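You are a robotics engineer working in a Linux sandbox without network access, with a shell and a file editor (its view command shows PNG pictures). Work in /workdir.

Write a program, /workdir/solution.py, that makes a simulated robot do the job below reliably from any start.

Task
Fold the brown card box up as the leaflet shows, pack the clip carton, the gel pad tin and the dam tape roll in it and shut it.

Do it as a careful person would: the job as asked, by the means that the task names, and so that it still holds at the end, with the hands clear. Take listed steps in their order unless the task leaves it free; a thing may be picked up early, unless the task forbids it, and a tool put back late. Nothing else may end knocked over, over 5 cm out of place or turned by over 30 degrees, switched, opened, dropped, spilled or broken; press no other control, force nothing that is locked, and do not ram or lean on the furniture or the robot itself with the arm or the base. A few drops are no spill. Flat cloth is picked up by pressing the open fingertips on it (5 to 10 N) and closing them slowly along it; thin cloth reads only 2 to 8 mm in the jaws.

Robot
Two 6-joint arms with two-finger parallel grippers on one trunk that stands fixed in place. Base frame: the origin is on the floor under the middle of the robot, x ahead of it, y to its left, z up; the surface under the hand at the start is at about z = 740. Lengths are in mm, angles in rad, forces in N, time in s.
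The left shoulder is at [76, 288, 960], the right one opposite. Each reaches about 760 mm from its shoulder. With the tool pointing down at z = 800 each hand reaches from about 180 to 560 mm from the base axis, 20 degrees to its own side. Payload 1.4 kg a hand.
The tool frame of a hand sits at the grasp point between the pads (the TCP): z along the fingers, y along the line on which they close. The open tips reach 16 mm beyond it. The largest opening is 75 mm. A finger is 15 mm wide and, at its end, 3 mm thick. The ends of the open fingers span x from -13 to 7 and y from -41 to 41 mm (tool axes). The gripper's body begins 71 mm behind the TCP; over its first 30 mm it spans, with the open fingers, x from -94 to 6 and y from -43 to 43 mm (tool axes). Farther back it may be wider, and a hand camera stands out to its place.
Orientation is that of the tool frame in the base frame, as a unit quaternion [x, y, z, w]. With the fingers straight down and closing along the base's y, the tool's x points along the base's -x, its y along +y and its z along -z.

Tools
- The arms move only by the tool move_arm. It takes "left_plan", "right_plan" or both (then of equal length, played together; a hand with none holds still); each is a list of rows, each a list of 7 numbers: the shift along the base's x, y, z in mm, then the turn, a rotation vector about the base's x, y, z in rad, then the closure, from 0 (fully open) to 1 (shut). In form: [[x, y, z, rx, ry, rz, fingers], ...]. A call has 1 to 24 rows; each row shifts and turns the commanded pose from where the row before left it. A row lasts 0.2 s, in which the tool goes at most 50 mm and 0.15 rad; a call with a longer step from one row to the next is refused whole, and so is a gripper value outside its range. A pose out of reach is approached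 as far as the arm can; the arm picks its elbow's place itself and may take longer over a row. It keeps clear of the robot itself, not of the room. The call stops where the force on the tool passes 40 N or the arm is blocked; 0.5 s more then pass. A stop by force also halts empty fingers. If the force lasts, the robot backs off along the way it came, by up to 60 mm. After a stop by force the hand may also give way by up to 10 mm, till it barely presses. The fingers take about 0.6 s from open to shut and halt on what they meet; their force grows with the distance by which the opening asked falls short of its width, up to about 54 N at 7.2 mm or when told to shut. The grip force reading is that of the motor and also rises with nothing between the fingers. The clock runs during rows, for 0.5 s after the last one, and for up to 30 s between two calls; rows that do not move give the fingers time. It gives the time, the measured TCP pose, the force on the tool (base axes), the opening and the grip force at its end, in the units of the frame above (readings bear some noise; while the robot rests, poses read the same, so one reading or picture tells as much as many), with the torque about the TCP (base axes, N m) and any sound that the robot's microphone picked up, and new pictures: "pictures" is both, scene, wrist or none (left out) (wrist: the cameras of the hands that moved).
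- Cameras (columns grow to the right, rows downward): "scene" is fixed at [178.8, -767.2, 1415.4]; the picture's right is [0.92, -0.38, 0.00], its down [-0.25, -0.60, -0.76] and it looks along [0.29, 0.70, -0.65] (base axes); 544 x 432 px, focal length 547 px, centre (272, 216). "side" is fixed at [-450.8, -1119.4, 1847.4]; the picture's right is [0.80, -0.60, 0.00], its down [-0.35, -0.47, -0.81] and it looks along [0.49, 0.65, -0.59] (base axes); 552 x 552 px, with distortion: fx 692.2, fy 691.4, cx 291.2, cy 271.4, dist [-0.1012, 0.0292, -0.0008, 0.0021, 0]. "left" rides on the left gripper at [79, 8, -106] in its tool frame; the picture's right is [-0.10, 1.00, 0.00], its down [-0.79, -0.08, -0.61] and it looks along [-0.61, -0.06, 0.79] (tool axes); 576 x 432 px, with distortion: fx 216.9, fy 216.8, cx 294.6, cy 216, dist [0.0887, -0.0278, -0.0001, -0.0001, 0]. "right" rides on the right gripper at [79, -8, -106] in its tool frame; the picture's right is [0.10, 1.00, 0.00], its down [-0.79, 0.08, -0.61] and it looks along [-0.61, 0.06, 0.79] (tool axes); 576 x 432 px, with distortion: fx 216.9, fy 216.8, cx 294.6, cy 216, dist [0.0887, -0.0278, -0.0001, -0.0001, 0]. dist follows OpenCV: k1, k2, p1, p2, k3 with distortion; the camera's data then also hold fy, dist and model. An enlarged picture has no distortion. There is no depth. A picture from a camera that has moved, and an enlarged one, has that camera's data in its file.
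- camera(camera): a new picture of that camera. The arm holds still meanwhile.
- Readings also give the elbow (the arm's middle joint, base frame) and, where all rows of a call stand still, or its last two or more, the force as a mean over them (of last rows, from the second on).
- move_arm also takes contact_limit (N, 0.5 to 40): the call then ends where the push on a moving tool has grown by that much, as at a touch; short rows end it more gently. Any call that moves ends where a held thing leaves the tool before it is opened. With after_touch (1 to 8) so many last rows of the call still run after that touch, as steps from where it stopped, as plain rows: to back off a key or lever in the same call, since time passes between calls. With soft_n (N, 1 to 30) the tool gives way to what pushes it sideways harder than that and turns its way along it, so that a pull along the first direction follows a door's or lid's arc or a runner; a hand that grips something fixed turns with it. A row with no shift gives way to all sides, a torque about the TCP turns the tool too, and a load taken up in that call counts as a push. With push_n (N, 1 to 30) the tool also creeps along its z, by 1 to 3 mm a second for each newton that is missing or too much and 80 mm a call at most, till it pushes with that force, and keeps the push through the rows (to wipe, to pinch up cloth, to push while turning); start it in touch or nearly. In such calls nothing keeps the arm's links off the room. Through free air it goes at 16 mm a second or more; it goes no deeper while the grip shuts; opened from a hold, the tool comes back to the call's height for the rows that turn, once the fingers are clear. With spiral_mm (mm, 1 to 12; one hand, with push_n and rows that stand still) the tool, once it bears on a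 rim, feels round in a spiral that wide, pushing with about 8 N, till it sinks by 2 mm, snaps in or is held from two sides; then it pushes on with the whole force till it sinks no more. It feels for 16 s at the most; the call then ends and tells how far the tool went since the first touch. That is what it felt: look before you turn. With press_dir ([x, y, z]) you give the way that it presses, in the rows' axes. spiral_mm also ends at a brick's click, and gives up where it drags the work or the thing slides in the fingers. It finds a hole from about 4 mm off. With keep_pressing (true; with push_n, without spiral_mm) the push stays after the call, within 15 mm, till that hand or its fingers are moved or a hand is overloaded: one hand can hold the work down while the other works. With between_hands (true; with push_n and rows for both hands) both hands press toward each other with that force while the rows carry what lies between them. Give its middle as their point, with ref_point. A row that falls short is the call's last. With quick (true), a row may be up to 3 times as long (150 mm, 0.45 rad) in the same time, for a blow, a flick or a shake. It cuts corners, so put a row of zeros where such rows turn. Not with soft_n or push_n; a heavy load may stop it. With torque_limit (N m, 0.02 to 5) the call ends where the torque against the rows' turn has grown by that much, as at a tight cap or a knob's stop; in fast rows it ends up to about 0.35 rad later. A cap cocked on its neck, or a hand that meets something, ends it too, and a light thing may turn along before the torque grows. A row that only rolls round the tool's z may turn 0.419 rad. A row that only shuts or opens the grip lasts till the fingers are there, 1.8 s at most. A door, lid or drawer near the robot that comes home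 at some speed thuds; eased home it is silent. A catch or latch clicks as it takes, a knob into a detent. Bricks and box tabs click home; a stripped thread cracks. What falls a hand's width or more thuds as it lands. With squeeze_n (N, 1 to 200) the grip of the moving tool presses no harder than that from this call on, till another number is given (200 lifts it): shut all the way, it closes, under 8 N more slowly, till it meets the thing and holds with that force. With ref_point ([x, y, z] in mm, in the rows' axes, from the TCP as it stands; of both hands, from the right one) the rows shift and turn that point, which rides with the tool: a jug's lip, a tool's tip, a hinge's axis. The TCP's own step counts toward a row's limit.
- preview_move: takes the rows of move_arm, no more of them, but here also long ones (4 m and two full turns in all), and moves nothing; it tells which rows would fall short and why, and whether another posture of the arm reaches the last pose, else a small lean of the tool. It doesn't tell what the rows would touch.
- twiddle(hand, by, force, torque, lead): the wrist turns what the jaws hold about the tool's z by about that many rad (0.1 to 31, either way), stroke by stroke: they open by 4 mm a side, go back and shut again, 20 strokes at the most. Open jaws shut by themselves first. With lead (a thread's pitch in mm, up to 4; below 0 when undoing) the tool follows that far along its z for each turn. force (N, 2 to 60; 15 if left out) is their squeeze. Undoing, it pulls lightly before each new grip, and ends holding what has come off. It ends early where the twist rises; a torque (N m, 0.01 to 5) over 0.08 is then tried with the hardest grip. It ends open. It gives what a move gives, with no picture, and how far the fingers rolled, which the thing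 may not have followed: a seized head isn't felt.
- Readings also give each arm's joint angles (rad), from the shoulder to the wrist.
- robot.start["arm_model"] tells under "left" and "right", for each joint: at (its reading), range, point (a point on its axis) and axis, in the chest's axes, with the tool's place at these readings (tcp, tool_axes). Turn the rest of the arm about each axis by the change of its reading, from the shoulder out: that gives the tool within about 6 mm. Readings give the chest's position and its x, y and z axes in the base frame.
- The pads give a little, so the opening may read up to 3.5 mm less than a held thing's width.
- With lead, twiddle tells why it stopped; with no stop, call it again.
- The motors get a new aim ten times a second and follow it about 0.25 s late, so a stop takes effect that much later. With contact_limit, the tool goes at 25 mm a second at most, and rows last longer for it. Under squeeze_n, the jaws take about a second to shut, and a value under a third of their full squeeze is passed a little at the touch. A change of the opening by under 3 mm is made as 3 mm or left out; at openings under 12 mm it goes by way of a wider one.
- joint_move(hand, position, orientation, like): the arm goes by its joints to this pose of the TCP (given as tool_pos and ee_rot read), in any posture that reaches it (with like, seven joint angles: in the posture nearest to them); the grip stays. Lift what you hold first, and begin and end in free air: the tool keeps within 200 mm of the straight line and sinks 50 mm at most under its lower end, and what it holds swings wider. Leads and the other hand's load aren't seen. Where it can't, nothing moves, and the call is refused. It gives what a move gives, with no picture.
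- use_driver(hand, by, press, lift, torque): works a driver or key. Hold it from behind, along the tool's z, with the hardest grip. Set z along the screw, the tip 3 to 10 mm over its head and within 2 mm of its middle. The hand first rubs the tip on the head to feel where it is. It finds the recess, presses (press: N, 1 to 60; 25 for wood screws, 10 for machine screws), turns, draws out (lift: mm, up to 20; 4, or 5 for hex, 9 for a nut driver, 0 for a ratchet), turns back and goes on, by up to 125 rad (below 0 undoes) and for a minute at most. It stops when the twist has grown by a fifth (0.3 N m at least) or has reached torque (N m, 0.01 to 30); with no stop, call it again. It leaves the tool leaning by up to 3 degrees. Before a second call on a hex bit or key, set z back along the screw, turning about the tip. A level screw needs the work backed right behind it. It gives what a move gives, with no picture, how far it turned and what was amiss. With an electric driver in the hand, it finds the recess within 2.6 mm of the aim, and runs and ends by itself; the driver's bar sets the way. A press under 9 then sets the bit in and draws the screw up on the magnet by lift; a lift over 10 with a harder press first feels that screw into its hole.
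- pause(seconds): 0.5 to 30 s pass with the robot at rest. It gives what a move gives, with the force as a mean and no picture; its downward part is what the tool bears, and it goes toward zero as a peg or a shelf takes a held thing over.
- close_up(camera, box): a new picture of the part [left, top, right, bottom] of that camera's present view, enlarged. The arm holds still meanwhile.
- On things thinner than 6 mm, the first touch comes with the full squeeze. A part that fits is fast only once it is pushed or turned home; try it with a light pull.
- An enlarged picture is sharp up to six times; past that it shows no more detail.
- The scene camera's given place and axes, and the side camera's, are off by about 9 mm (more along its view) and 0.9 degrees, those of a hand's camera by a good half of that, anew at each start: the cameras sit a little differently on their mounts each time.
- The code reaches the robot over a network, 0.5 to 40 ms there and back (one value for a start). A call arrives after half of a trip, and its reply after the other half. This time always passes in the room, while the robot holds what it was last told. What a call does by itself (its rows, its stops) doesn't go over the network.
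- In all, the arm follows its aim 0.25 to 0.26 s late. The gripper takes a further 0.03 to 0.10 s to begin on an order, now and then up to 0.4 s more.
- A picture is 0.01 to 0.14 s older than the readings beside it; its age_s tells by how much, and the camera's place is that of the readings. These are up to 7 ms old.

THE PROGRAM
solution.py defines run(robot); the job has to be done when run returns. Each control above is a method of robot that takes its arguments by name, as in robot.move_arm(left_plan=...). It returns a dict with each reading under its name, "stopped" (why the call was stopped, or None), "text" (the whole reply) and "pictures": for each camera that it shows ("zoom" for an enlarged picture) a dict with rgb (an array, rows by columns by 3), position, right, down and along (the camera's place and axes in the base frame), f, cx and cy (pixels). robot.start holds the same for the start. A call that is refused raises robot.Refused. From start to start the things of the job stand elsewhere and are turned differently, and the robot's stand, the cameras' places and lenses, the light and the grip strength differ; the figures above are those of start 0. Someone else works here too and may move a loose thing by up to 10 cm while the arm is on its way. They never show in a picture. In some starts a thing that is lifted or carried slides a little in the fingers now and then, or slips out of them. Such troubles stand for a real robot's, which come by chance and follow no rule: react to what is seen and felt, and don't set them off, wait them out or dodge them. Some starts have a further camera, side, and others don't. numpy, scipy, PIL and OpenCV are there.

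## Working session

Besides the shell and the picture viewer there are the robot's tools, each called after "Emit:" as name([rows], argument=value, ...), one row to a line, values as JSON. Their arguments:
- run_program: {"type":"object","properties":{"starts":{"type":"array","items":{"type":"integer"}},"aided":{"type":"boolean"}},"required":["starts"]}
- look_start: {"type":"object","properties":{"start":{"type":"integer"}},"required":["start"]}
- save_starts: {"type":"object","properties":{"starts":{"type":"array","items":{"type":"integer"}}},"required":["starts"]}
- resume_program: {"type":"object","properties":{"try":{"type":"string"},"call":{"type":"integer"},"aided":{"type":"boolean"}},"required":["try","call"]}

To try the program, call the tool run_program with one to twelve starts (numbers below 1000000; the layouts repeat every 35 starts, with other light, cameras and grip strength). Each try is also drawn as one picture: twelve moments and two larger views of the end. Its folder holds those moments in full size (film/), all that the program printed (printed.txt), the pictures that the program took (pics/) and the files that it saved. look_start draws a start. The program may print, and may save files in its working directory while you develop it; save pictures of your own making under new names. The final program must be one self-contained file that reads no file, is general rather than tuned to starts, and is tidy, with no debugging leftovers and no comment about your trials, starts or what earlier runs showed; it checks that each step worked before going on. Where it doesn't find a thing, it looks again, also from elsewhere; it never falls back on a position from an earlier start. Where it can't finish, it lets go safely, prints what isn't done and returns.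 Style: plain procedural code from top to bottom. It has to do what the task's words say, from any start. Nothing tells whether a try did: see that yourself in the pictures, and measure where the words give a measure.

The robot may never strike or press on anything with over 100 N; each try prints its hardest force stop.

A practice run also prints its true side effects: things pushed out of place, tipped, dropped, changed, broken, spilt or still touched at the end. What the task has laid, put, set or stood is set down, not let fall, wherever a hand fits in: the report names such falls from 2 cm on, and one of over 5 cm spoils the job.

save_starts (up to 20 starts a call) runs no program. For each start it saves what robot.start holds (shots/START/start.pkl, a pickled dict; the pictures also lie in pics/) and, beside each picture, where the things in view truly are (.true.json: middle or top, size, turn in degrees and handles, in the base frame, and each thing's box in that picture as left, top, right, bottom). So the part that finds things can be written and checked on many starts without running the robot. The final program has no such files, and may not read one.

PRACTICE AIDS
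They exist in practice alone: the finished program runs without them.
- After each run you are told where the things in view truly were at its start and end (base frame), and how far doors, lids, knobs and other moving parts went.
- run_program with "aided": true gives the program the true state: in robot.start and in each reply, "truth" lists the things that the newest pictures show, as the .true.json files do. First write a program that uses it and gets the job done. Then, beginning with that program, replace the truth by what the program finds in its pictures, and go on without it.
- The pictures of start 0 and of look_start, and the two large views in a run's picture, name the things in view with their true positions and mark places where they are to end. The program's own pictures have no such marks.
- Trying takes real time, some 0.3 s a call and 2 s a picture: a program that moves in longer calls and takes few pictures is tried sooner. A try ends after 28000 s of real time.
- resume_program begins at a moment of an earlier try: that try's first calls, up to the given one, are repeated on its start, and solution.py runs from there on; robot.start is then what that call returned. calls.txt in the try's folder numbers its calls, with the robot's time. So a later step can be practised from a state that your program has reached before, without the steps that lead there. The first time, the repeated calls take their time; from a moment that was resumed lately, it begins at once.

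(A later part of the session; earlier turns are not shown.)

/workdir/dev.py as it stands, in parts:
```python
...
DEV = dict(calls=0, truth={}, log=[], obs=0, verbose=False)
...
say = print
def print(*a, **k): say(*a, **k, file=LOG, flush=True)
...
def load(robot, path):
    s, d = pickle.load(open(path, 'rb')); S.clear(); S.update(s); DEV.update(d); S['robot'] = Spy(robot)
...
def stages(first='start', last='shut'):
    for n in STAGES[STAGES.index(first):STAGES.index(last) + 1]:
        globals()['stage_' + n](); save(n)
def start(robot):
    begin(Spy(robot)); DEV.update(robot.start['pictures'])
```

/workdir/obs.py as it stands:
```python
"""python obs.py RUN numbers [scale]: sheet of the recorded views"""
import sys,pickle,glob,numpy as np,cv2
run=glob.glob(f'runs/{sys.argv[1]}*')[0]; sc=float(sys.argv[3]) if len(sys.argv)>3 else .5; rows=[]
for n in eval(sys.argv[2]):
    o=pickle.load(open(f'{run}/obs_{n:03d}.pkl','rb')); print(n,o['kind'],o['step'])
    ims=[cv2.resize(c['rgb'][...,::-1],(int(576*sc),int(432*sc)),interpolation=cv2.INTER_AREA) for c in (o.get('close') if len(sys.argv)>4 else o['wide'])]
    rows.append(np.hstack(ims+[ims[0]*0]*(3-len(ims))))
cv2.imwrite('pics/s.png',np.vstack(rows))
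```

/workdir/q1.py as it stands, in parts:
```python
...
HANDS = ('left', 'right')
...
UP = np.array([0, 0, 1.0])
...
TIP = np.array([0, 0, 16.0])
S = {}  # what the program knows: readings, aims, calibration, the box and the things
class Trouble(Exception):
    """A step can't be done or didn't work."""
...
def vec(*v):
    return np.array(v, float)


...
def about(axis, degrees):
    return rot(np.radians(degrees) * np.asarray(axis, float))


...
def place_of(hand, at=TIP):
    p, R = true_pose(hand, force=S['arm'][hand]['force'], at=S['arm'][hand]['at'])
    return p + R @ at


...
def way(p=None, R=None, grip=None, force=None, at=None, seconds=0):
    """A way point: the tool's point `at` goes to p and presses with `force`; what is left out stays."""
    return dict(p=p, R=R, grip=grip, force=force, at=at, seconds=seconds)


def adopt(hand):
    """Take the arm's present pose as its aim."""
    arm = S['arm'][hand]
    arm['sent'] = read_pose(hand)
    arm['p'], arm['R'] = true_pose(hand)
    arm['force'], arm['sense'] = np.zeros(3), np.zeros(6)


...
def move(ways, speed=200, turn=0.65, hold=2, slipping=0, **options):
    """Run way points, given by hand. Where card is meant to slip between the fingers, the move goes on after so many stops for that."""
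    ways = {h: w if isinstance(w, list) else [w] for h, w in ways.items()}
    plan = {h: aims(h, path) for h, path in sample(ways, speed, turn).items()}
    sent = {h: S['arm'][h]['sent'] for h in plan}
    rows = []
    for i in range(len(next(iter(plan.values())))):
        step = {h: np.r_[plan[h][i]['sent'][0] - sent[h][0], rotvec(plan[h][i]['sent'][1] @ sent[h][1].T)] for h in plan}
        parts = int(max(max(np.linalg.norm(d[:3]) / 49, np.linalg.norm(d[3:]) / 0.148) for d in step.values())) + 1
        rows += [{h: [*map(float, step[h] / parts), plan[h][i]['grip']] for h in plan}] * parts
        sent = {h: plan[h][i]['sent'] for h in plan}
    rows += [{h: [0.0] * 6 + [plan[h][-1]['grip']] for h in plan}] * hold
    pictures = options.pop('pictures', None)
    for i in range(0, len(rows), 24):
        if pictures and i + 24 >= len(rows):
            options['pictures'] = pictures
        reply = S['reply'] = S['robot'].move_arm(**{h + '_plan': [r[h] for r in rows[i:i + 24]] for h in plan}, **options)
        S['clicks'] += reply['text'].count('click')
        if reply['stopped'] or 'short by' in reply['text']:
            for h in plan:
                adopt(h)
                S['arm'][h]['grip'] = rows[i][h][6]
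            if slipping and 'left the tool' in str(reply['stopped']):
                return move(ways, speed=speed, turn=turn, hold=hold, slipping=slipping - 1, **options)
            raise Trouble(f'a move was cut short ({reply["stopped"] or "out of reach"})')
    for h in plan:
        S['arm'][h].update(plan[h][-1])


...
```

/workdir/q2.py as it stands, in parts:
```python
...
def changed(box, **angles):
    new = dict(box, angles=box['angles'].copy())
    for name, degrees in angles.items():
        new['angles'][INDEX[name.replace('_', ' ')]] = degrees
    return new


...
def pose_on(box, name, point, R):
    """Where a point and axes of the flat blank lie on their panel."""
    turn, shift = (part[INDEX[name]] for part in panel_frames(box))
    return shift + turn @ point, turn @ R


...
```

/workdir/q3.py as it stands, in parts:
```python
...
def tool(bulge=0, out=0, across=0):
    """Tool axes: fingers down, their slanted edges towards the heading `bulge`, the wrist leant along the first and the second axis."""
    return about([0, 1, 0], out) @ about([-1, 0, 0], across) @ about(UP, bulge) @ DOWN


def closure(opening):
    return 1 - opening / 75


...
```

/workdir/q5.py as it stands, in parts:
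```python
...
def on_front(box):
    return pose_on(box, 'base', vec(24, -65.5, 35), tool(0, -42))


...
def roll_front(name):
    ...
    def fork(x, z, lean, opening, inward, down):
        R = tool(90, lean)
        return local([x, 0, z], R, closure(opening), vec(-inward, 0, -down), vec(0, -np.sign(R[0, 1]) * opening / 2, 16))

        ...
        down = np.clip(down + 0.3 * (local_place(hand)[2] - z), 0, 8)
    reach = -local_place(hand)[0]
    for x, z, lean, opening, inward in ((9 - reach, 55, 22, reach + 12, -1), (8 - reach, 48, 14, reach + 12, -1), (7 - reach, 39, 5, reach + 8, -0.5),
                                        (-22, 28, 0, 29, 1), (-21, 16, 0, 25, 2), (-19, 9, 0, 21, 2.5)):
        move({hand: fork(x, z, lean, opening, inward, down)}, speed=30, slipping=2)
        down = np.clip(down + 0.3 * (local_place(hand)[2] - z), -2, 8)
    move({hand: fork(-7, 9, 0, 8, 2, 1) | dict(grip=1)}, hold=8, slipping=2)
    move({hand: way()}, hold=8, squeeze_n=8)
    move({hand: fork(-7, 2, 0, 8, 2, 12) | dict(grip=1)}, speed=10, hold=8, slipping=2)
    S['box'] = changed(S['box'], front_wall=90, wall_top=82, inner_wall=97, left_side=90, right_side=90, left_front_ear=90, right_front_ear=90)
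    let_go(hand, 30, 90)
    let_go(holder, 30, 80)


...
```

```bash
cd /workdir && python - <<'EOF'
s=open('q5.py').read()
s=s.replace('''    return pose_on(box, 'base', vec(24, -65.5, 35), tool(0, -42))''','''    """Where the right hand holds the front wall. It leans less than a tilted tray."""
    return pose_on(box, 'base', vec(24, -65.5, 35), np.eye(3))[0], box['R'] @ about([-1, 0, 0], 0.6 * box['angles'][0]) @ tool(0, -42)''')
open('q5.py','w').write(s)
EOF
cat > x.py <<'EOF'
def run(robot):
    r=robot.camera(camera='scene'); r2=robot.camera(camera='right'); r3=robot.camera(camera='left')
    say(robot.start['text'][:1500])
EOF
./mk.sh q1.py q2.py q3.py q4.py q5.py q6.py dev.py aid.py x.py; python - <<'EOF'
import cv2,glob,numpy as np
fs=sorted(glob.glob('runs/070_start12/pics/*.png'))
print([f[-14:] for f in fs][:30])
EOF
```

```text
['s/359_zoom.png', 's/367_left.png', '/368_right.png', 's/369_left.png', '/370_right.png', '/371_right.png', '/372_right.png', '/373_right.png', '/374_right.png', '/375_right.png', '/376_right.png', '/377_right.png', '/378_right.png', '/379_right.png', '/380_right.png', '/381_right.png', '/382_right.png', '/384_right.png', 's/388_left.png', '/388_right.png', '/388_scene.png', 's/389_zoom.png', 's/390_zoom.png', 's/391_zoom.png', 's/403_left.png', '/403_right.png', '/403_scene.png', 's/404_zoom.png', 's/405_zoom.png', 's/406_zoom.png']
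```

Emit:
resume_program(try="070_start12", call=333, aided=true)

```text
start 12: the program ran to its end; ended at 830 s after 3 calls; force stops 0; side effects: kit box left side is still touched; picture: runs/071_start12/film.png
truly, at the start (base frame, mm): brown card box middle [316.0, -39.0, 741.0], turned -86.0 degrees; clip carton middle [433.0, -305.0, 750.0], turned 31.0 degrees; brown card box inside top [318.0, -39.0, 743.0], turned -86.0 degrees; gel pad tin middle [323.0, -341.0, 749.0], turned -97.0 degrees; dam tape roll middle [405.0, 160.0, 749.0], turned -166.0 degrees; brown card box left side middle [308.0, 72.0, 741.0], turned to 0.0 degrees (shut 90.0, open 0.0); brown card box left front ear middle [214.0, 65.0, 741.0], turned to -0.0 degrees (shut 90.0, open 0.0); brown card box front wall middle [223.0, -46.0, 741.0], turned to -0.0 degrees (shut 90.0, open 0.0); brown card box wall top middle [195.0, -48.0, 741.0], turned to -0.0 degrees (shut 90.0, open 0.0); brown card box inner wall middle [168.0, -50.0, 741.0], turned to -0.0 degrees (shut 90.0, open 0.0); brown card box left back ear middle [401.0, 78.0, 741.0], turned to 0.0 degrees (shut 90.0, open 0.0); brown card box back wall middle [410.0, -33.0, 741.0], turned to -0.0 degrees (shut 90.0, open 0.0); brown card box right side middle [324.0, -150.0, 741.0], turned to 0.0 degrees (shut 90.0, open 0.0); brown card box right front ear middle [229.0, -157.0, 741.0], turned to -0.0 degrees (shut 90.0, open 0.0); brown card box left lid wing middle [494.0, 74.0, 741.0], turned to 0.0 degrees (shut 90.0, open 0.0); brown card box right back ear middle [417.0, -143.0, 741.0], turned to 0.0 degrees (shut 90.0, open 0.0)
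truly, at the end (base frame, mm): brown card box middle [347.0, 8.0, 742.0], turned 1.0 degrees; clip carton middle [403.0, -409.0, 750.0], turned 30.0 degrees; brown card box inside top [347.0, 9.0, 743.0], turned 1.0 degrees; gel pad tin middle [296.0, -407.0, 749.0], turned -97.0 degrees; dam tape roll middle [401.0, 348.0, 749.0], turned -165.0 degrees; brown card box left side middle [261.0, 7.0, 766.0], turned to 91.5 degrees (shut 90.0, open 0.0); brown card box left back ear middle [288.0, 73.0, 765.0], turned to 89.8 degrees (shut 90.0, open 0.0); brown card box wall top middle [348.0, -58.0, 791.0], turned to 75.7 degrees (shut 90.0, open 0.0); brown card box inner wall middle [348.0, -55.0, 768.0], turned to 103.2 degrees (shut 90.0, open 0.0); brown card box front wall middle [348.0, -62.0, 766.0], turned to 89.6 degrees (shut 90.0, open 0.0); brown card box left front ear middle [291.0, -59.0, 765.0], turned to 89.6 degrees (shut 90.0, open 0.0); brown card box right front ear middle [406.0, -57.0, 767.0], turned to 89.6 degrees (shut 90.0, open 0.0); brown card box back wall middle [346.0, 101.0, 742.0], turned to -0.0 degrees (shut 90.0, open 0.0); brown card box right side middle [434.0, 9.0, 766.0], turned to 88.5 degrees (shut 90.0, open 0.0); brown card box right back ear middle [406.0, 75.0, 767.0], turned to 89.3 degrees (shut 90.0, open 0.0); brown card box left lid wing middle [244.0, 192.0, 742.0], turned to 0.3 degrees (shut 90.0, open 0.0)
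truly, parts that move: brown card box left side turns from 90 (shut) to 0 (open) degrees: 0 at the start, 0 to 91.5 on the way, 91.5 at the end; brown card box left front ear turns from 90 (shut) to 0 (open) degrees: -0 at the start, -0 to 108.9 on the way, 89.6 at the end; brown card box front wall turns from 90 (shut) to 0 (open) degrees: -0 at the start, -0.5 to 91.3 on the way, 89.6 at the end; brown card box wall top turns from 90 (shut) to 0 (open) degrees: -0 at the start, -1 to 97.6 on the way, 75.7 at the end; brown card box inner wall turns from 90 (shut) to 0 (open) degrees: -0 at the start, -0 to 108.4 on the way, 103.2 at the end; brown card box left back ear turns from 90 (shut) to 0 (open) degrees: 0 at the start, 0 to 89.9 on the way, 89.8 at the end; brown card box back wall turns from 90 (shut) to 0 (open) degrees: -0 at the start, -0 to 0.2 on the way, -0 at the end; brown card box right side turns from 90 (shut) to 0 (open) degrees: 0 at the start, 0 to 90 on the way, 88.5 at the end
clock: 830.4
left_tool_pos: [263.8, 30.2, 765.8]
left_ee_rot: [0.689, 0.679, -0.202, 0.156]
left_ft_force: [-0.9, -0.5, 0.2]
left_mean force: [-0.37, 0.37, 0.76]
left_wrist_torque: [-0.07, -0.06, 0.08]
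left_width: 1.9
left_grasp_force: 58.8
left_joint angles: [0.812, 0.435, 0.0, 2.279, 0.086, 1.176, -0.703]
left_elbow: [150.0, 205.1, 1199.9]
right_tool_pos: [345.4, -58.9, 854.6]
right_ee_rot: [-0.027, 1.0, 0.009, 0.0]
right_ft_force: [-0.5, -0.4, -2.1]
right_mean force: [-0.43, -0.58, -2.29]
right_wrist_torque: [0.0, -0.09, 0.04]
right_width: 30.0
right_grasp_force: 0.1
right_joint angles: [0.63, 0.599, 0.0, 1.546, 0.984, 1.557, 0.576]
right_elbow: [196.1, -200.0, 1178.0]
right joints allow a turn about the tool's z of: [0.873, -0.698]
chest position: [0.2, -0.1, 960.1]
chest axes: [[1.0, 0.0, 0.0], [0.0, 1.0, 0.0], [0.0, 0.0, 1.0]]
```

```bash
cd /workdir && python - <<'EOF'
s=open('q1.py').read()
a=s.index("        if reply['stopped'] or 'short by' in reply['text']:"); b=s.index("    for h in plan:\n        S['arm'][h].update(plan[h][-1])")
s=s[:a]+'''        if reply['stopped'] or 'short by' in reply['text']:
            kept = {h: way(arm['p'] + arm['R'] @ arm['at'], arm['R'], force=arm['force']) for h, arm in S['arm'].items()}
            for h in HANDS if reply['stopped'] else plan:
                adopt(h)
            for h in plan:
                S['arm'][h]['grip'] = rows[i][h][6]
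            if slipping and 'left the tool' in str(reply['stopped']):
                return move(kept | ways, speed=speed, turn=turn, hold=hold, slipping=slipping - 1, **options)
            raise Trouble(f'a move was cut short ({reply["stopped"] or "out of reach"})')
'''+s[b:]
open('q1.py','w').write(s)
s=open('q5.py').read()
s=s.replace('''    S['box'] = changed(S['box'], front_wall=90, wall_top=82''','''    move({hand: way(grip=closure(20), seconds=1.2)}, slipping=2)
    S['box'] = changed(S['box'], front_wall=90, wall_top=78''').replace("wall_top=78, inner_wall=97","wall_top=78, inner_wall=101")
open('q5.py','w').write(s)
EOF
cat > x.py <<'EOF'
def run(robot):
    load(robot,'/workdir/runs/064_start12/ck_308.pkl'); DEV['verbose']=['shut_lid','carry']; S['clicks']=0
    try: stages('front')
    except Trouble as e: print(e); say('GAVE UP', e)
EOF
./mk.sh q1.py q2.py q3.py q4.py q5.py q6.py dev.py aid.py x.py
```

```text
(no output)
```

Emit:
resume_program(try="064_start12", call=308, aided=true)

```text
start 12: the program ran to its end; ended at 1240 s after 212 calls; force stops 1, the hardest at 40 N; side effects: none; picture: runs/072_start12/film.png
truly, at the start (base frame, mm): brown card box middle [316.0, -39.0, 741.0], turned -86.0 degrees; clip carton middle [433.0, -305.0, 750.0], turned 31.0 degrees; brown card box inside top [318.0, -39.0, 743.0], turned -86.0 degrees; gel pad tin middle [323.0, -341.0, 749.0], turned -97.0 degrees; dam tape roll middle [405.0, 160.0, 749.0], turned -166.0 degrees; brown card box left side middle [308.0, 72.0, 741.0], turned to 0.0 degrees (shut 90.0, open 0.0); brown card box left front ear middle [214.0, 65.0, 741.0], turned to -0.0 degrees (shut 90.0, open 0.0); brown card box front wall middle [223.0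, -46.0, 741.0], turned to -0.0 degrees (shut 90.0, open 0.0); brown card box wall top middle [195.0, -48.0, 741.0], turned to -0.0 degrees (shut 90.0, open 0.0); brown card box inner wall middle [168.0, -50.0, 741.0], turned to -0.0 degrees (shut 90.0, open 0.0); brown card box left back ear middle [401.0, 78.0, 741.0], turned to 0.0 degrees (shut 90.0, open 0.0); brown card box back wall middle [410.0, -33.0, 741.0], turned to -0.0 degrees (shut 90.0, open 0.0); brown card box right side middle [324.0, -150.0, 741.0], turned to 0.0 degrees (shut 90.0, open 0.0); brown card box right front ear middle [229.0, -157.0, 741.0], turned to -0.0 degrees (shut 90.0, open 0.0); brown card box left lid wing middle [494.0, 74.0, 741.0], turned to 0.0 degrees (shut 90.0, open 0.0); brown card box right back ear middle [417.0, -143.0, 741.0], turned to 0.0 degrees (shut 90.0, open 0.0)
truly, at the end (base frame, mm): brown card box middle [380.0, -33.0, 741.0], turned 1.0 degrees; clip carton middle [423.0, -28.0, 753.0], turned 91.0 degrees; brown card box inside top [380.0, -32.0, 743.0], turned 1.0 degrees; gel pad tin middle [370.0, -7.0, 752.0], turned -98.0 degrees; dam tape roll middle [334.0, -53.0, 752.0], turned -169.0 degrees; brown card box left front ear middle [325.0, -100.0, 765.0], turned to 89.6 degrees (shut 90.0, open 0.0); brown card box wall top middle [381.0, -99.0, 791.0], turned to 88.3 degrees (shut 90.0, open 0.0); brown card box front wall middle [381.0, -103.0, 766.0], turned to 89.4 degrees (shut 90.0, open 0.0); brown card box inner wall middle [381.0, -95.0, 767.0], turned to 90.8 degrees (shut 90.0, open 0.0); brown card box lid flap middle [381.0, -91.0, 772.0], turned to 87.8 degrees (shut 90.0, open 0.0); brown card box right front ear middle [439.0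, -98.0, 766.0], turned to 89.6 degrees (shut 90.0, open 0.0); brown card box left side middle [294.0, -34.0, 766.0], turned to 91.1 degrees (shut 90.0, open 0.0); brown card box left lid wing middle [298.0, -30.0, 773.0], turned to 88.7 degrees (shut 90.0, open 0.0); brown card box left back ear middle [321.0, 32.0, 765.0], turned to 89.5 degrees (shut 90.0, open 0.0); brown card box lid middle [380.0, -26.0, 792.0], turned to 91.7 degrees (shut 90.0, open 0.0); brown card box back wall middle [379.0, 37.0, 766.0], turned to 87.3 degrees (shut 90.0, open 0.0)
truly, parts that move: brown card box left side turns from 90 (shut) to 0 (open) degrees: 0 at the start, 0 to 91.4 on the way, 91.1 at the end; brown card box left front ear turns from 90 (shut) to 0 (open) degrees: -0 at the start, -0 to 108 on the way, 89.6 at the end; brown card box front wall turns from 90 (shut) to 0 (open) degrees: -0 at the start, -0.5 to 91.3 on the way, 89.4 at the end; brown card box wall top turns from 90 (shut) to 0 (open) degrees: -0 at the start, -1 to 98.1 on the way, 88.3 at the end; brown card box inner wall turns from 90 (shut) to 0 (open) degrees: -0 at the start, -0 to 110.2 on the way, 90.8 at the end; brown card box left back ear turns from 90 (shut) to 0 (open) degrees: 0 at the start, 0 to 90.1 on the way, 89.5 at the end; brown card box back wall turns from 90 (shut) to 0 (open) degrees: -0 at the start, -0.2 to 90.5 on the way, 87.3 at the end; brown card box right side turns from 90 (shut) to 0 (open) degrees: 0 at the start, 0 to 90.1 on the way, 89.2 at the end
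```

```bash
cd /workdir && cat runs/072_start12/log.txt | cut -c1-200
```

```text
> 308 roll_front inner wall
   STOP 331 roll_front:1054 stopped in row 6 (right hand): the force on the tool passed its limit at 40 N (the readings are from after the stop); the commanded pose is now the measured one []
   SOUND 331 roll_front:1054 heard: click, click
Trying again: a move was cut short (stopped in row 6 (right hand): the force on the tool passed its limit at 40 N (the readings are from after the stop); the commanded pose is now the measured one)
  T 340  [346.0, 6.0, 742.0] 0.0 0 fw=89.5 iw=96.2 lfe=89.6 ls=91.4 rs=88.9 wt=82.9
> 340 press_tabs wall top
  T 356  [346.0, 6.0, 742.0] 0.0 0 iw=90.1 wt=89.0
CHECKPOINT front call 356 t 865.4 real 136
> 356 raise_back back wall
  T 370  [348.0, 24.0, 789.0] 0.0 43 bw=43.4 lbe=89.2 rbe=88.7
> 370 hold_front [ 440. -150.    5.]
  T 383  [436.0, -135.0, 744.0] 6.0 2 bw=39.4 iw=91.7
> 383 fold_wing left lid wing
  T 397  [439.0, -141.0, 743.0] 8.0 1 bw=37.6 llw=88.8 lf=1.1
> 397 hold_front [ 400. -120.   20.]
  T 401  [404.0, -123.0, 741.0] 19.0 0 
> 401 fold_wing right lid wing
  T 415  [403.0, -123.0, 741.0] 19.0 0 lf=-1.4 rlw=89.4
> 415 shift_by_front [375. -30.   0.]
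  T 421  [379.0, -30.0, 741.0] 1.0 0 
> 421 fold_flap lid flap
  T 433  [380.0, -33.0, 741.0] 1.0 0 lf=66.6
CHECKPOINT back call 433 t 1055.4 real 482
> 434 carry clip carton
     carry:1273 | r at [-482.    53.1   45.7] err [ 2.3 -2.  -2.3] w 62.6 F [0. 0. 0.] gap 641  T 437  [380.0, -33.0, 741.0] 1.0 0 
     carry:1275 | r at [-483.8   52.2   18.9] err [ 0.5 -2.8  0.9] w 62.6 F [0. 0. 0.] gap 648  T 440  [380.0, -33.0, 741.0] 1.0 0 
     carry:1276 | r at [-482.5   51.5   17.9] err [ 1.8 -3.6 -0.1] w 45.9 F [0. 0. 0.] gap 648  T 441  [380.0, -33.0, 741.0] 1.0 0 
   grasp [(45.9, 15.4)]
     carry:1279 | r at [-102.1   75.5   43.5] err [ 3.3 -3.5 -6. ] w 45.9 F [0. 0. 0.] gap 266  T 442  [380.0, -33.0, 741.0] 1.0 0 
     carry:1281 | r at [-106.4   77.2   20.2] err [-1.  -1.8 -1.3] w 45.9 F [ 0.   0.  -1.5] gap 278  T 445  [380.0, -33.0, 741.0] 1.0 0 
     carry:1283 | r at [-107.9   79.2   90.9] err [-2.5  0.1 -0.6] w 50.5 F [0. 0. 0.] gap 258  T 446  [380.0, -33.0, 741.0] 1.0 0 
  T 451  [380.0, -33.0, 741.0] 1.0 0 
   thing clip carton [424.8 -27.6 742.5  92. ] expected [ 427.4  -29.7  743.  -269. ] 0
> 453 carry gel pad tin
     carry:1273 | r at [-480.6  -52.7   47.3] err [ 1.3 -0.8 -0.7] w 68.6 F [0. 0. 0.] gap 679  T 456  [380.0, -33.0, 741.0] 1.0 0 
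     carry:1275 | r at [-482.1  -52.6   18.5] err [-0.2 -0.7  0.5] w 68.6 F [0. 0. 0.] gap 685  T 458  [380.0, -33.0, 741.0] 1.0 0 
     carry:1276 | r at [-482.7  -53.5   18.4] err [-0.8 -1.6  0.4] w 50.0 F [0. 0. 0.] gap 685  T 459  [380.0, -33.0, 741.0] 1.0 0 
   grasp [(50.0, 13.6)]
     carry:1279 | r at [-81.7  23.2  46.8] err [ 0.7 -2.2 -2.7] w 50.0 F [0. 0. 0.] gap 299  T 461  [380.0, -33.0, 741.0] 1.0 0 
     carry:1281 | r at [-83.3  24.5  20.1] err [-0.9 -0.9 -1.4] w 50.0 F [ 0.   0.  -1.5] gap 308  T 466  [380.0, -33.0, 741.0] 1.0 0 
     carry:1283 | r at [-84.   24.5  89.9] err [-1.6 -0.9 -1.6] w 57.2 F [0. 0. 0.] gap 289  T 467  [380.0, -33.0, 741.0] 1.0 0 
  T 471  [380.0, -33.0, 741.0] 1.0 0 
   thing gel pad tin [371.8  -6.6 742.5 -97. ] expected [373.7  -6.8 743.  -15. ] 0
> 473 carry dam tape roll
     carry:1273 | l at [273.   57.   45.6] err [ 0.3  1.1 -2.9] w 72.1 F [0. 0. 0.] gap 597  T 476  [380.0, -33.0, 741.0] 1.0 0 
     carry:1275 | l at [273.   57.7  21.2] err [0.3 1.8 2.7] w 72.1 F [0. 0. 0.] gap 602  T 480  [380.0, -33.0, 741.0] 1.0 0 
     carry:1276 | l at [272.6  56.6  20.1] err [-0.1  0.7  1.6] w 49.7 F [0. 0. 0.] gap 601  T 481  [380.0, -33.0, 741.0] 1.0 0 
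   grasp [(49.7, 11.7)]
     carry:1279 | l at [-129.5  -12.3   47.5] err [-0.5 -1.5 -2. ] w 49.7 F [0. 0. 0.] gap 215  T 483  [380.0, -33.0, 741.0] 1.0 0 
     carry:1281 | l at [-128.1  -11.8   24.2] err [ 1.  -1.   2.7] w 49.7 F [ 0.   0.  -1.5] gap 226  T 488  [380.0, -33.0, 741.0] 1.0 0 
     carry:1283 | l at [-128.8  -10.1   95.2] err [0.3 0.7 3.7] w 60.5 F [0. 0. 0.] gap 197  T 489  [380.0, -33.0, 741.0] 1.0 0 
  T 493  [380.0, -33.0, 741.0] 1.0 0 
   thing dam tape roll [ 335.8  -52.6  743.  -169. ] expected [337.7 -53.6 743.   45. ] 0
CHECKPOINT pack call 494 t 1180.3 real 681
> 494 shut_lid lid
     shut_lid:1152 | r at [-99.5  84.3  47.7] err [ 0.5 -2.7 -1.3] w 0.0 F [ 0.  0. -9.] gap 265  T 500  [380.0, -33.0, 741.0] 1.0 0 
     shut_lid:1153 | l at [ -5.5  66.1 108.8] err [-1.4  0.1  1.6] w 71.8 F [-1.5  0.  -0.2] gap 108  T 501  [380.0, -33.0, 741.0] 1.0 0 bw=90.5 lid=6.2 rbe=90.0
     shut_lid:1156 | l at [-14.4  67.5  98.2] err [ 3.6  1.5 -6.3] w 71.8 F [-2.2 -0.  -1.3] gap 98  T 502  [380.0, -33.0, 742.0] 1.0 0 lid=16.2
     shut_lid:1156 | l at [-26.6  66.6  90.4] err [ 4.2  0.6 -8.1] w 71.8 F [-2.   0.  -1.9] gap 87  T 503  [380.0, -33.0, 742.0] 1.0 0 lid=33.2
     shut_lid:1156 | l at [-38.2  68.   85.6] err [ 3.6  2.  -4. ] w 68.6 F [-1.3 -0.  -2.1] gap 80  T 504  [380.0, -33.0, 742.0] 1.0 0 lid=47.0
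     shut_lid:1156 | l at [-43.2  67.6  78.6] err [ 5.5  1.6 -2.3] w 68.6 F [-0.9 -0.  -2.2] gap 77  T 505  [380.0, -33.0, 741.0] 1.0 0 lid=55.8
     shut_lid:1161 | l at [-43.4  67.8  77.7] err [ 5.3  1.8 -3.2] w 68.9 F [-0.7 -0.  -2.4] gap 77  T 506  [380.0, -33.0, 741.0] 1.0 0 
     shut_lid:1162 | r at [-136.7   52.4  101.6] err [-0.7 -1.6 -5.4] w 0.0 F [0. 0. 0.] gap 119  T 507  [380.0, -33.0, 741.0] 1.0 0 lid=57.8
     shut_lid:1165 | r at [-116.8   53.8   86.4] err [-0.8 -0.2 -3.4] w 0.0 | l at [-46.2  66.7  75.8] err [ 2.5  0.7 -5.1] w 68.6 F [ 3.8 -0.   0. ] gap 93  T 508  [380.0, -33.0, 741.0] 1.0 0 lid=60.
     shut_lid:1167 | r at [-121.4   51.4   53.7] err [ 3.1 -2.6 -2.5] w 0.0 | l at [-58.4  68.3  65.9] err [-2.6  2.3  0.7] w 65.6 F [ 3.8 -0.   0. ] gap 83  T 509  [380.0, -33.0, 741.0] 1.0 0 lid=74.
     shut_lid:1168 | r at [-149.6   -1.2  112.7] err [ 0.4 -1.2 -2.3] w 0.0 | l at [-56.6  68.7  59.6] err [-0.8  2.7 -5.7] w 65.6 F [0. 0. 0.] gap 141  T 510  [380.0, -33.0, 741.0] 1.0 0 bw=87.0 lid=
     shut_lid:1169 | r at [-128.5   -3.4   62.9] err [ 0.5 -3.4 -3.1] w 0.0 F [0. 0. 0.] gap 96  T 511  [380.0, -33.0, 741.0] 1.0 0 
     shut_lid:1170 | r at [-132.1   -4.7   49.9] err [-3.1 -4.7 -0.1] w 0.0 | l at [-61.   69.8  51.2] err [-3.   3.8 -1.1] w 62.6 F [ 0.  0. -6.] gap 70  T 512  [380.0, -34.0, 741.0] 1.0 0 bw=90.1 li
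     shut_lid:1173 | l at [-31.5  71.1 117.2] err [-1.5  5.1  7.2] w 62.6 F [0. 0. 0.] gap 106  T 514  [381.0, -34.0, 741.0] 1.0 0 lid=91.9 lf=87.9
  T 519  [380.0, -33.0, 741.0] 1.0 0 bw=87.3
CHECKPOINT shut call 520 t 1240.0 real 794
```

View /workdir/runs/072_start12/film.png

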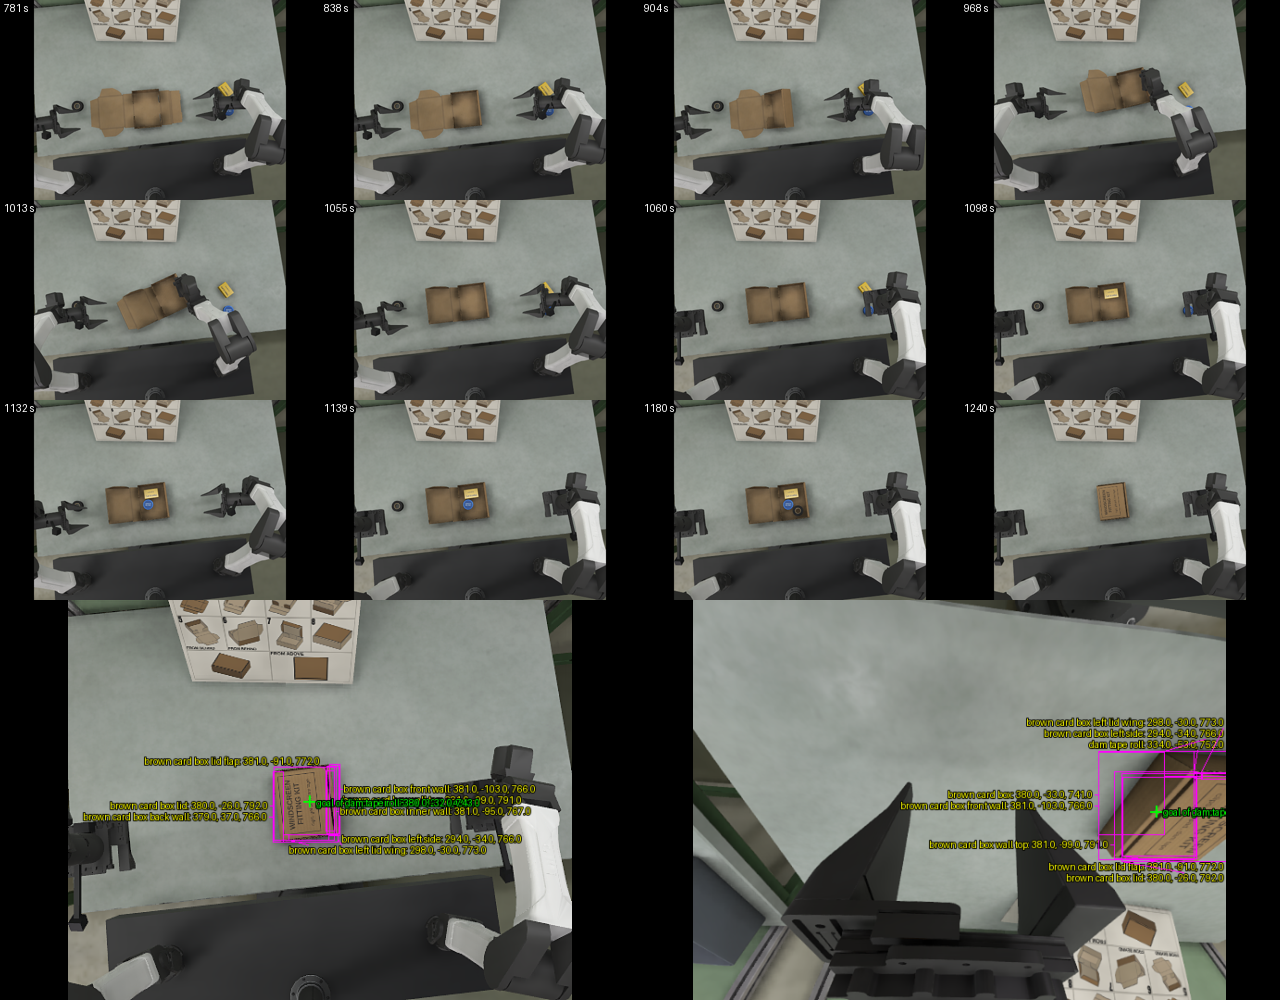

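View /workdir/start0/pics/000_scene.png

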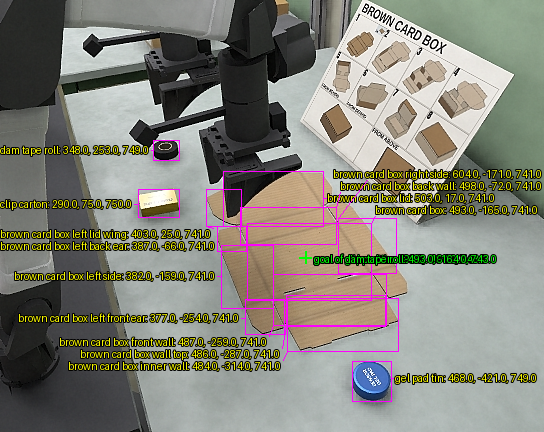

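```bash
cd /workdir && python - <<'EOF'
s=open('q5.py').read()
s=s.replace('''    move({hand: fork(-7, 2, 0, 8, 2, 12) | dict(grip=1)}, speed=10, hold=8, slipping=2)
    move({hand: way(grip=closure(20), seconds=1.2)}, slipping=2)
''','''    move({hand: way(place_of(hand) - 3 * UP, force=-12 * UP, at=TIP)}, hold=6, slipping=2)
    move({hand: way(grip=closure(20), force=-3 * UP, seconds=1.2)}, slipping=2)
''')
open('q5.py','w').write(s)
EOF
python - <<'EOF'
import pickle,glob
for r in ['063_start12','063_start4','064_start12','064_start8','070_start12','072_start12']:
    print(r,[(int(f[-7:-4]),(o:=pickle.load(open(f,'rb')))['kind'][0]+':'+str(o['step'])[:22]) for f in sorted(glob.glob(f'/workdir/runs/{r}/obs_*.pkl'))])
EOF
python obs.py 064_start12 "[12,14,18,22]" 0.85
```

```text
063_start12 [(1, 't:None'), (2, 't:set_aside clip carton'), (3, 'b:set_aside clip carton'), (4, 't:set_aside clip carton'), (5, 't:set_aside gel pad tin'), (6, 'b:set_aside gel pad tin'), (7, 't:set_aside gel pad tin'), (8, 't:set_aside dam tape rol'), (9, 'b:set_aside dam tape rol'), (10, 't:set_aside dam tape rol'), (11, 't:set_aside dam tape rol'), (12, 'b:set_aside dam tape rol'), (13, 't:set_aside dam tape rol'), (14, 't:set_aside dam tape rol'), (15, 'b:set_aside dam tape rol'), (16, 't:set_aside dam tape rol'), (17, 't:set_aside dam tape rol'), (18, 'b:set_aside dam tape rol'), (19, 't:set_aside dam tape rol')]
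063_start4 [(1, 't:None'), (2, 't:set_aside clip carton'), (3, 't:set_aside clip carton'), (4, 'b:set_aside clip carton'), (5, 't:set_aside clip carton'), (6, 't:set_aside gel pad tin'), (7, 'b:set_aside gel pad tin'), (8, 't:set_aside gel pad tin'), (9, 't:set_aside dam tape rol'), (10, 'b:set_aside dam tape rol'), (11, 't:set_aside dam tape rol'), (12, 'b:slide_blank [320.   0.'), (13, 'b:pry_up left side'), (14, 'b:push_over left side'), (15, 'b:pry_up right side'), (16, 'b:push_over right side'), (17, 'b:shift_by_side [362.   '), (18, 'b:fold_ear left back ear'), (19, 'b:fold_ear right back ea'), (20, 'b:fold_ear right back ea'), (21, 'b:shift_by_side [362.   '), (22, 'b:fold_ear left front ea'), (23, 'b:fold_ear right front e'), (24, 'b:shift_by_side [362.   '), (25, 'b:fold_ear right front e'), (26, 'b:shift_by_side [362.   '), (27, 'b:fold_ear right front e'), (28, 'b:shift_by_side [362.   '), (29, 'b:fold_ear right front e')]
064_start12 [(1, 't:None'), (2, 't:set_aside clip carton'), (3, 'b:set_aside clip carton'), (4, 't:set_aside clip carton'), (5, 't:set_aside gel pad tin'), (6, 'b:set_aside gel pad tin'), (7, 't:set_aside gel pad tin'), (8, 't:set_aside dam tape rol'), (9, 'b:set_aside dam tape rol'), (10, 't:set_aside dam tape rol'), (11, 'b:slide_blank [320.   0.'), (12, 'b:pry_up left side'), (13, 'b:push_over left side'), (14, 'b:pry_up right side'), (15, 'b:push_over right side'), (16, 'b:shift_by_side [358.   '), (17, 'b:fold_ear left back ear'), (18, 'b:fold_ear right back ea'), (19, 'b:fold_ear right back ea'), (20, 'b:fold_ear left front ea'), (21, 'b:fold_ear right front e'), (22, 'b:fold_ear right front e'), (23, 'b:pry_up inner wall'), (24, 'b:roll_front inner wall'), (25, 'b:shift_by_side [365.   '), (26, 'b:roll_front inner wall'), (27, 'b:roll_front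 inner wall'), (28, 'b:roll_front inner wall')]
064_start8 [(1, 't:None'), (2, 't:set_aside clip carton'), (3, 'b:set_aside clip carton'), (4, 't:set_aside clip carton'), (5, 't:set_aside gel pad tin'), (6, 'b:set_aside gel pad tin'), (7, 't:set_aside gel pad tin'), (8, 'b:slide_blank [320.   0.'), (9, 'b:pry_up left side'), (10, 'b:push_over left side'), (11, 'b:pry_up right side'), (12, 'b:push_over right side'), (13, 'b:shift_by_side [358.   '), (14, 'b:fold_ear left back ear'), (15, 'b:fold_ear right back ea'), (16, 'b:fold_ear right back ea'), (17, 'b:fold_ear left front ea'), (18, 'b:fold_ear right front e'), (19, 'b:fold_ear right front e'), (20, 'b:pry_up inner wall'), (21, 'b:roll_front inner wall'), (22, 'b:shift_by_side [365.   '), (23, 'b:roll_front inner wall'), (24, 'b:roll_front inner wall'), (25, 'b:roll_front inner wall')]
070_start12 [(24, 'b:roll_front inner wall'), (25, 'b:press_tabs wall top'), (26, 'b:raise_back back wall'), (27, 'b:hold_front [ 440. -150'), (28, 'b:hold_front [ 440. -150'), (29, 'b:hold_front [ 440. -150'), (30, 'b:hold_front [ 440. -150')]
072_start12 [(24, 'b:roll_front inner wall'), (25, 'b:press_tabs wall top'), (26, 'b:raise_back back wall'), (27, 'b:hold_front [ 440. -150'), (28, 'b:fold_wing left lid win'), (29, 'b:hold_front [ 400. -120'), (30, 'b:fold_wing right lid wi'), (31, 'b:shift_by_front [375. -'), (32, 'b:fold_flap lid flap'), (33, 't:fold_flap lid flap'), (34, 't:carry clip carton'), (35, 'b:carry clip carton'), (36, 't:carry clip carton'), (37, 't:carry clip carton'), (38, 't:carry gel pad tin'), (39, 'b:carry gel pad tin'), (40, 't:carry gel pad tin'), (41, 't:carry gel pad tin'), (42, 't:carry dam tape roll'), (43, 'b:carry dam tape roll'), (44, 't:carry dam tape roll'), (45, 'b:shut_lid lid')]
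12 box pry_up left side
14 box pry_up right side
18 box fold_ear right back ear
22 box fold_ear right front ear
```

View /workdir/pics/s.png

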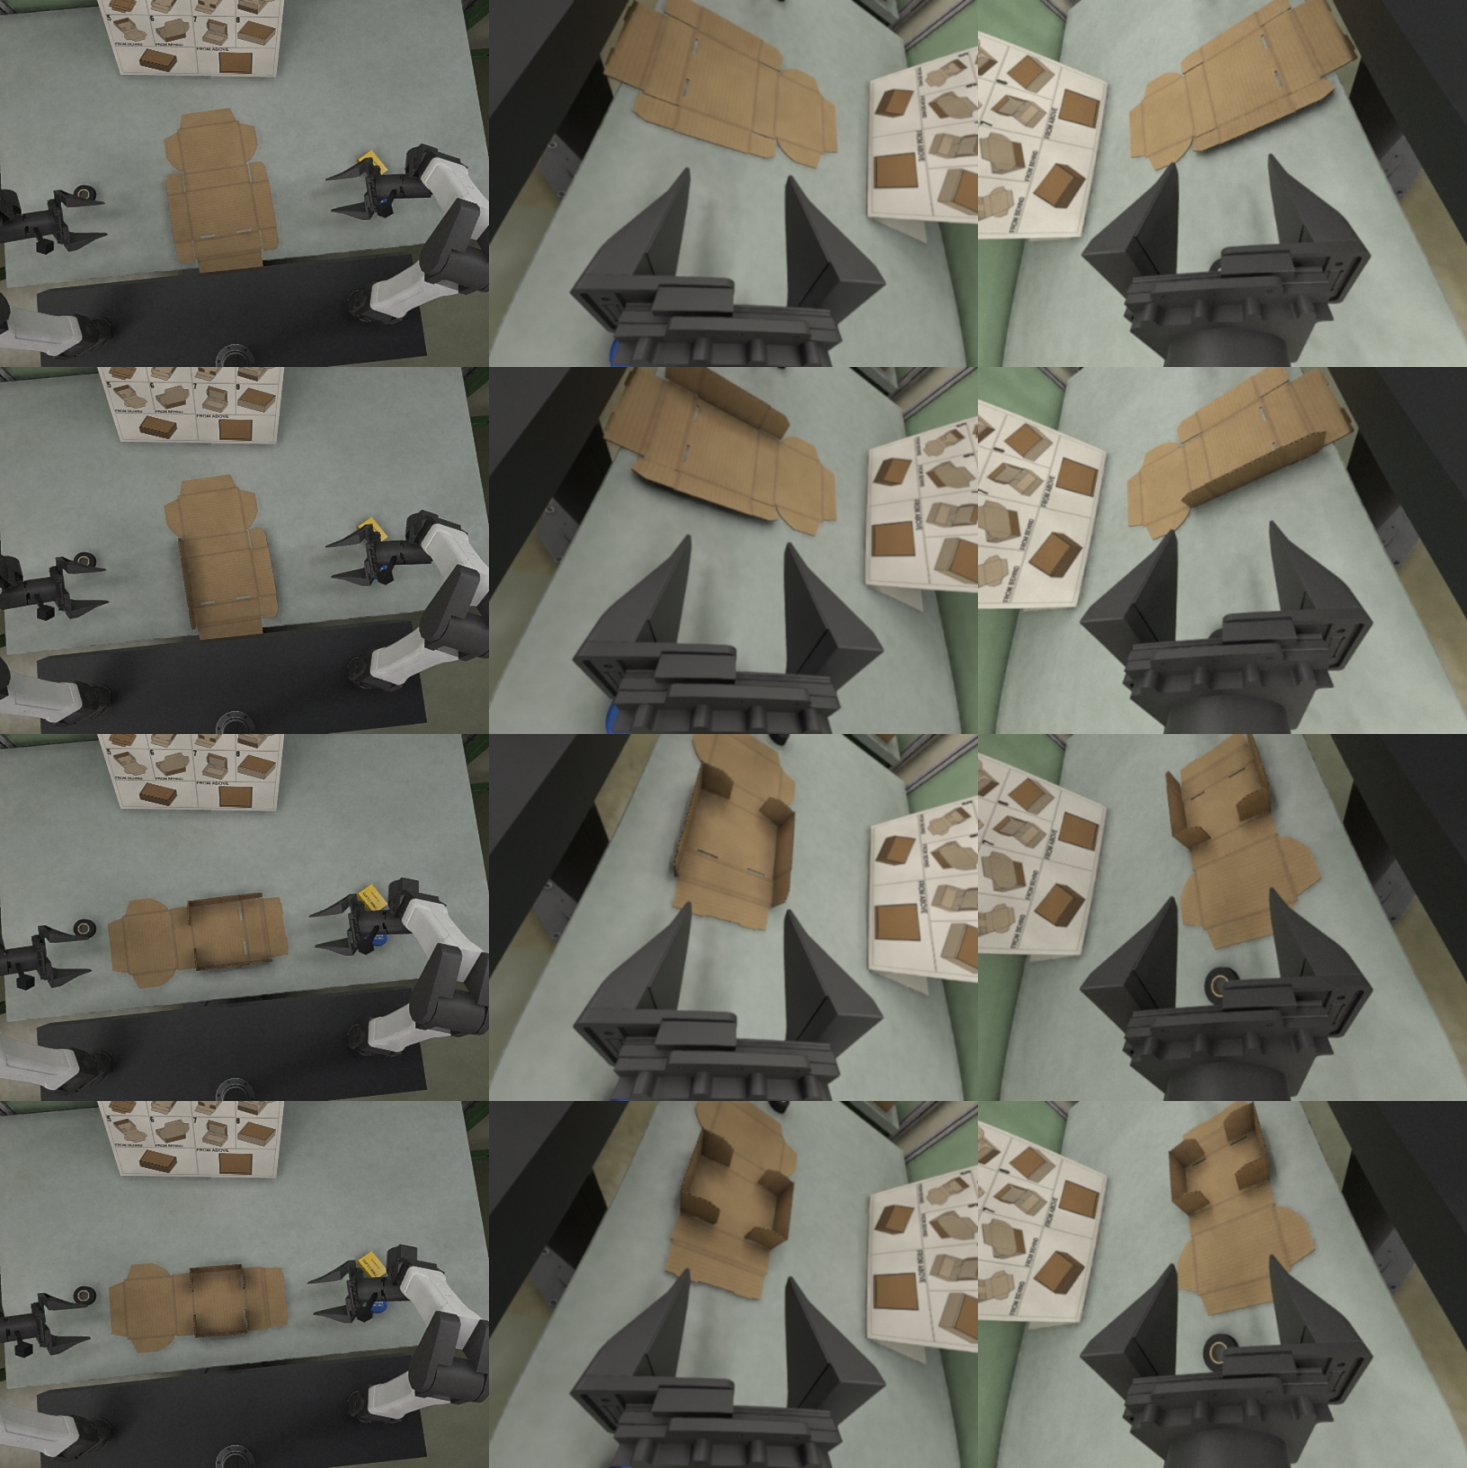

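```bash
cd /workdir && python obs.py 072_start12 "[24,28,32,43]" 0.8 close
```

```text
24 box roll_front inner wall
28 box fold_wing left lid wing
32 box fold_flap lid flap
43 box carry dam tape roll
```

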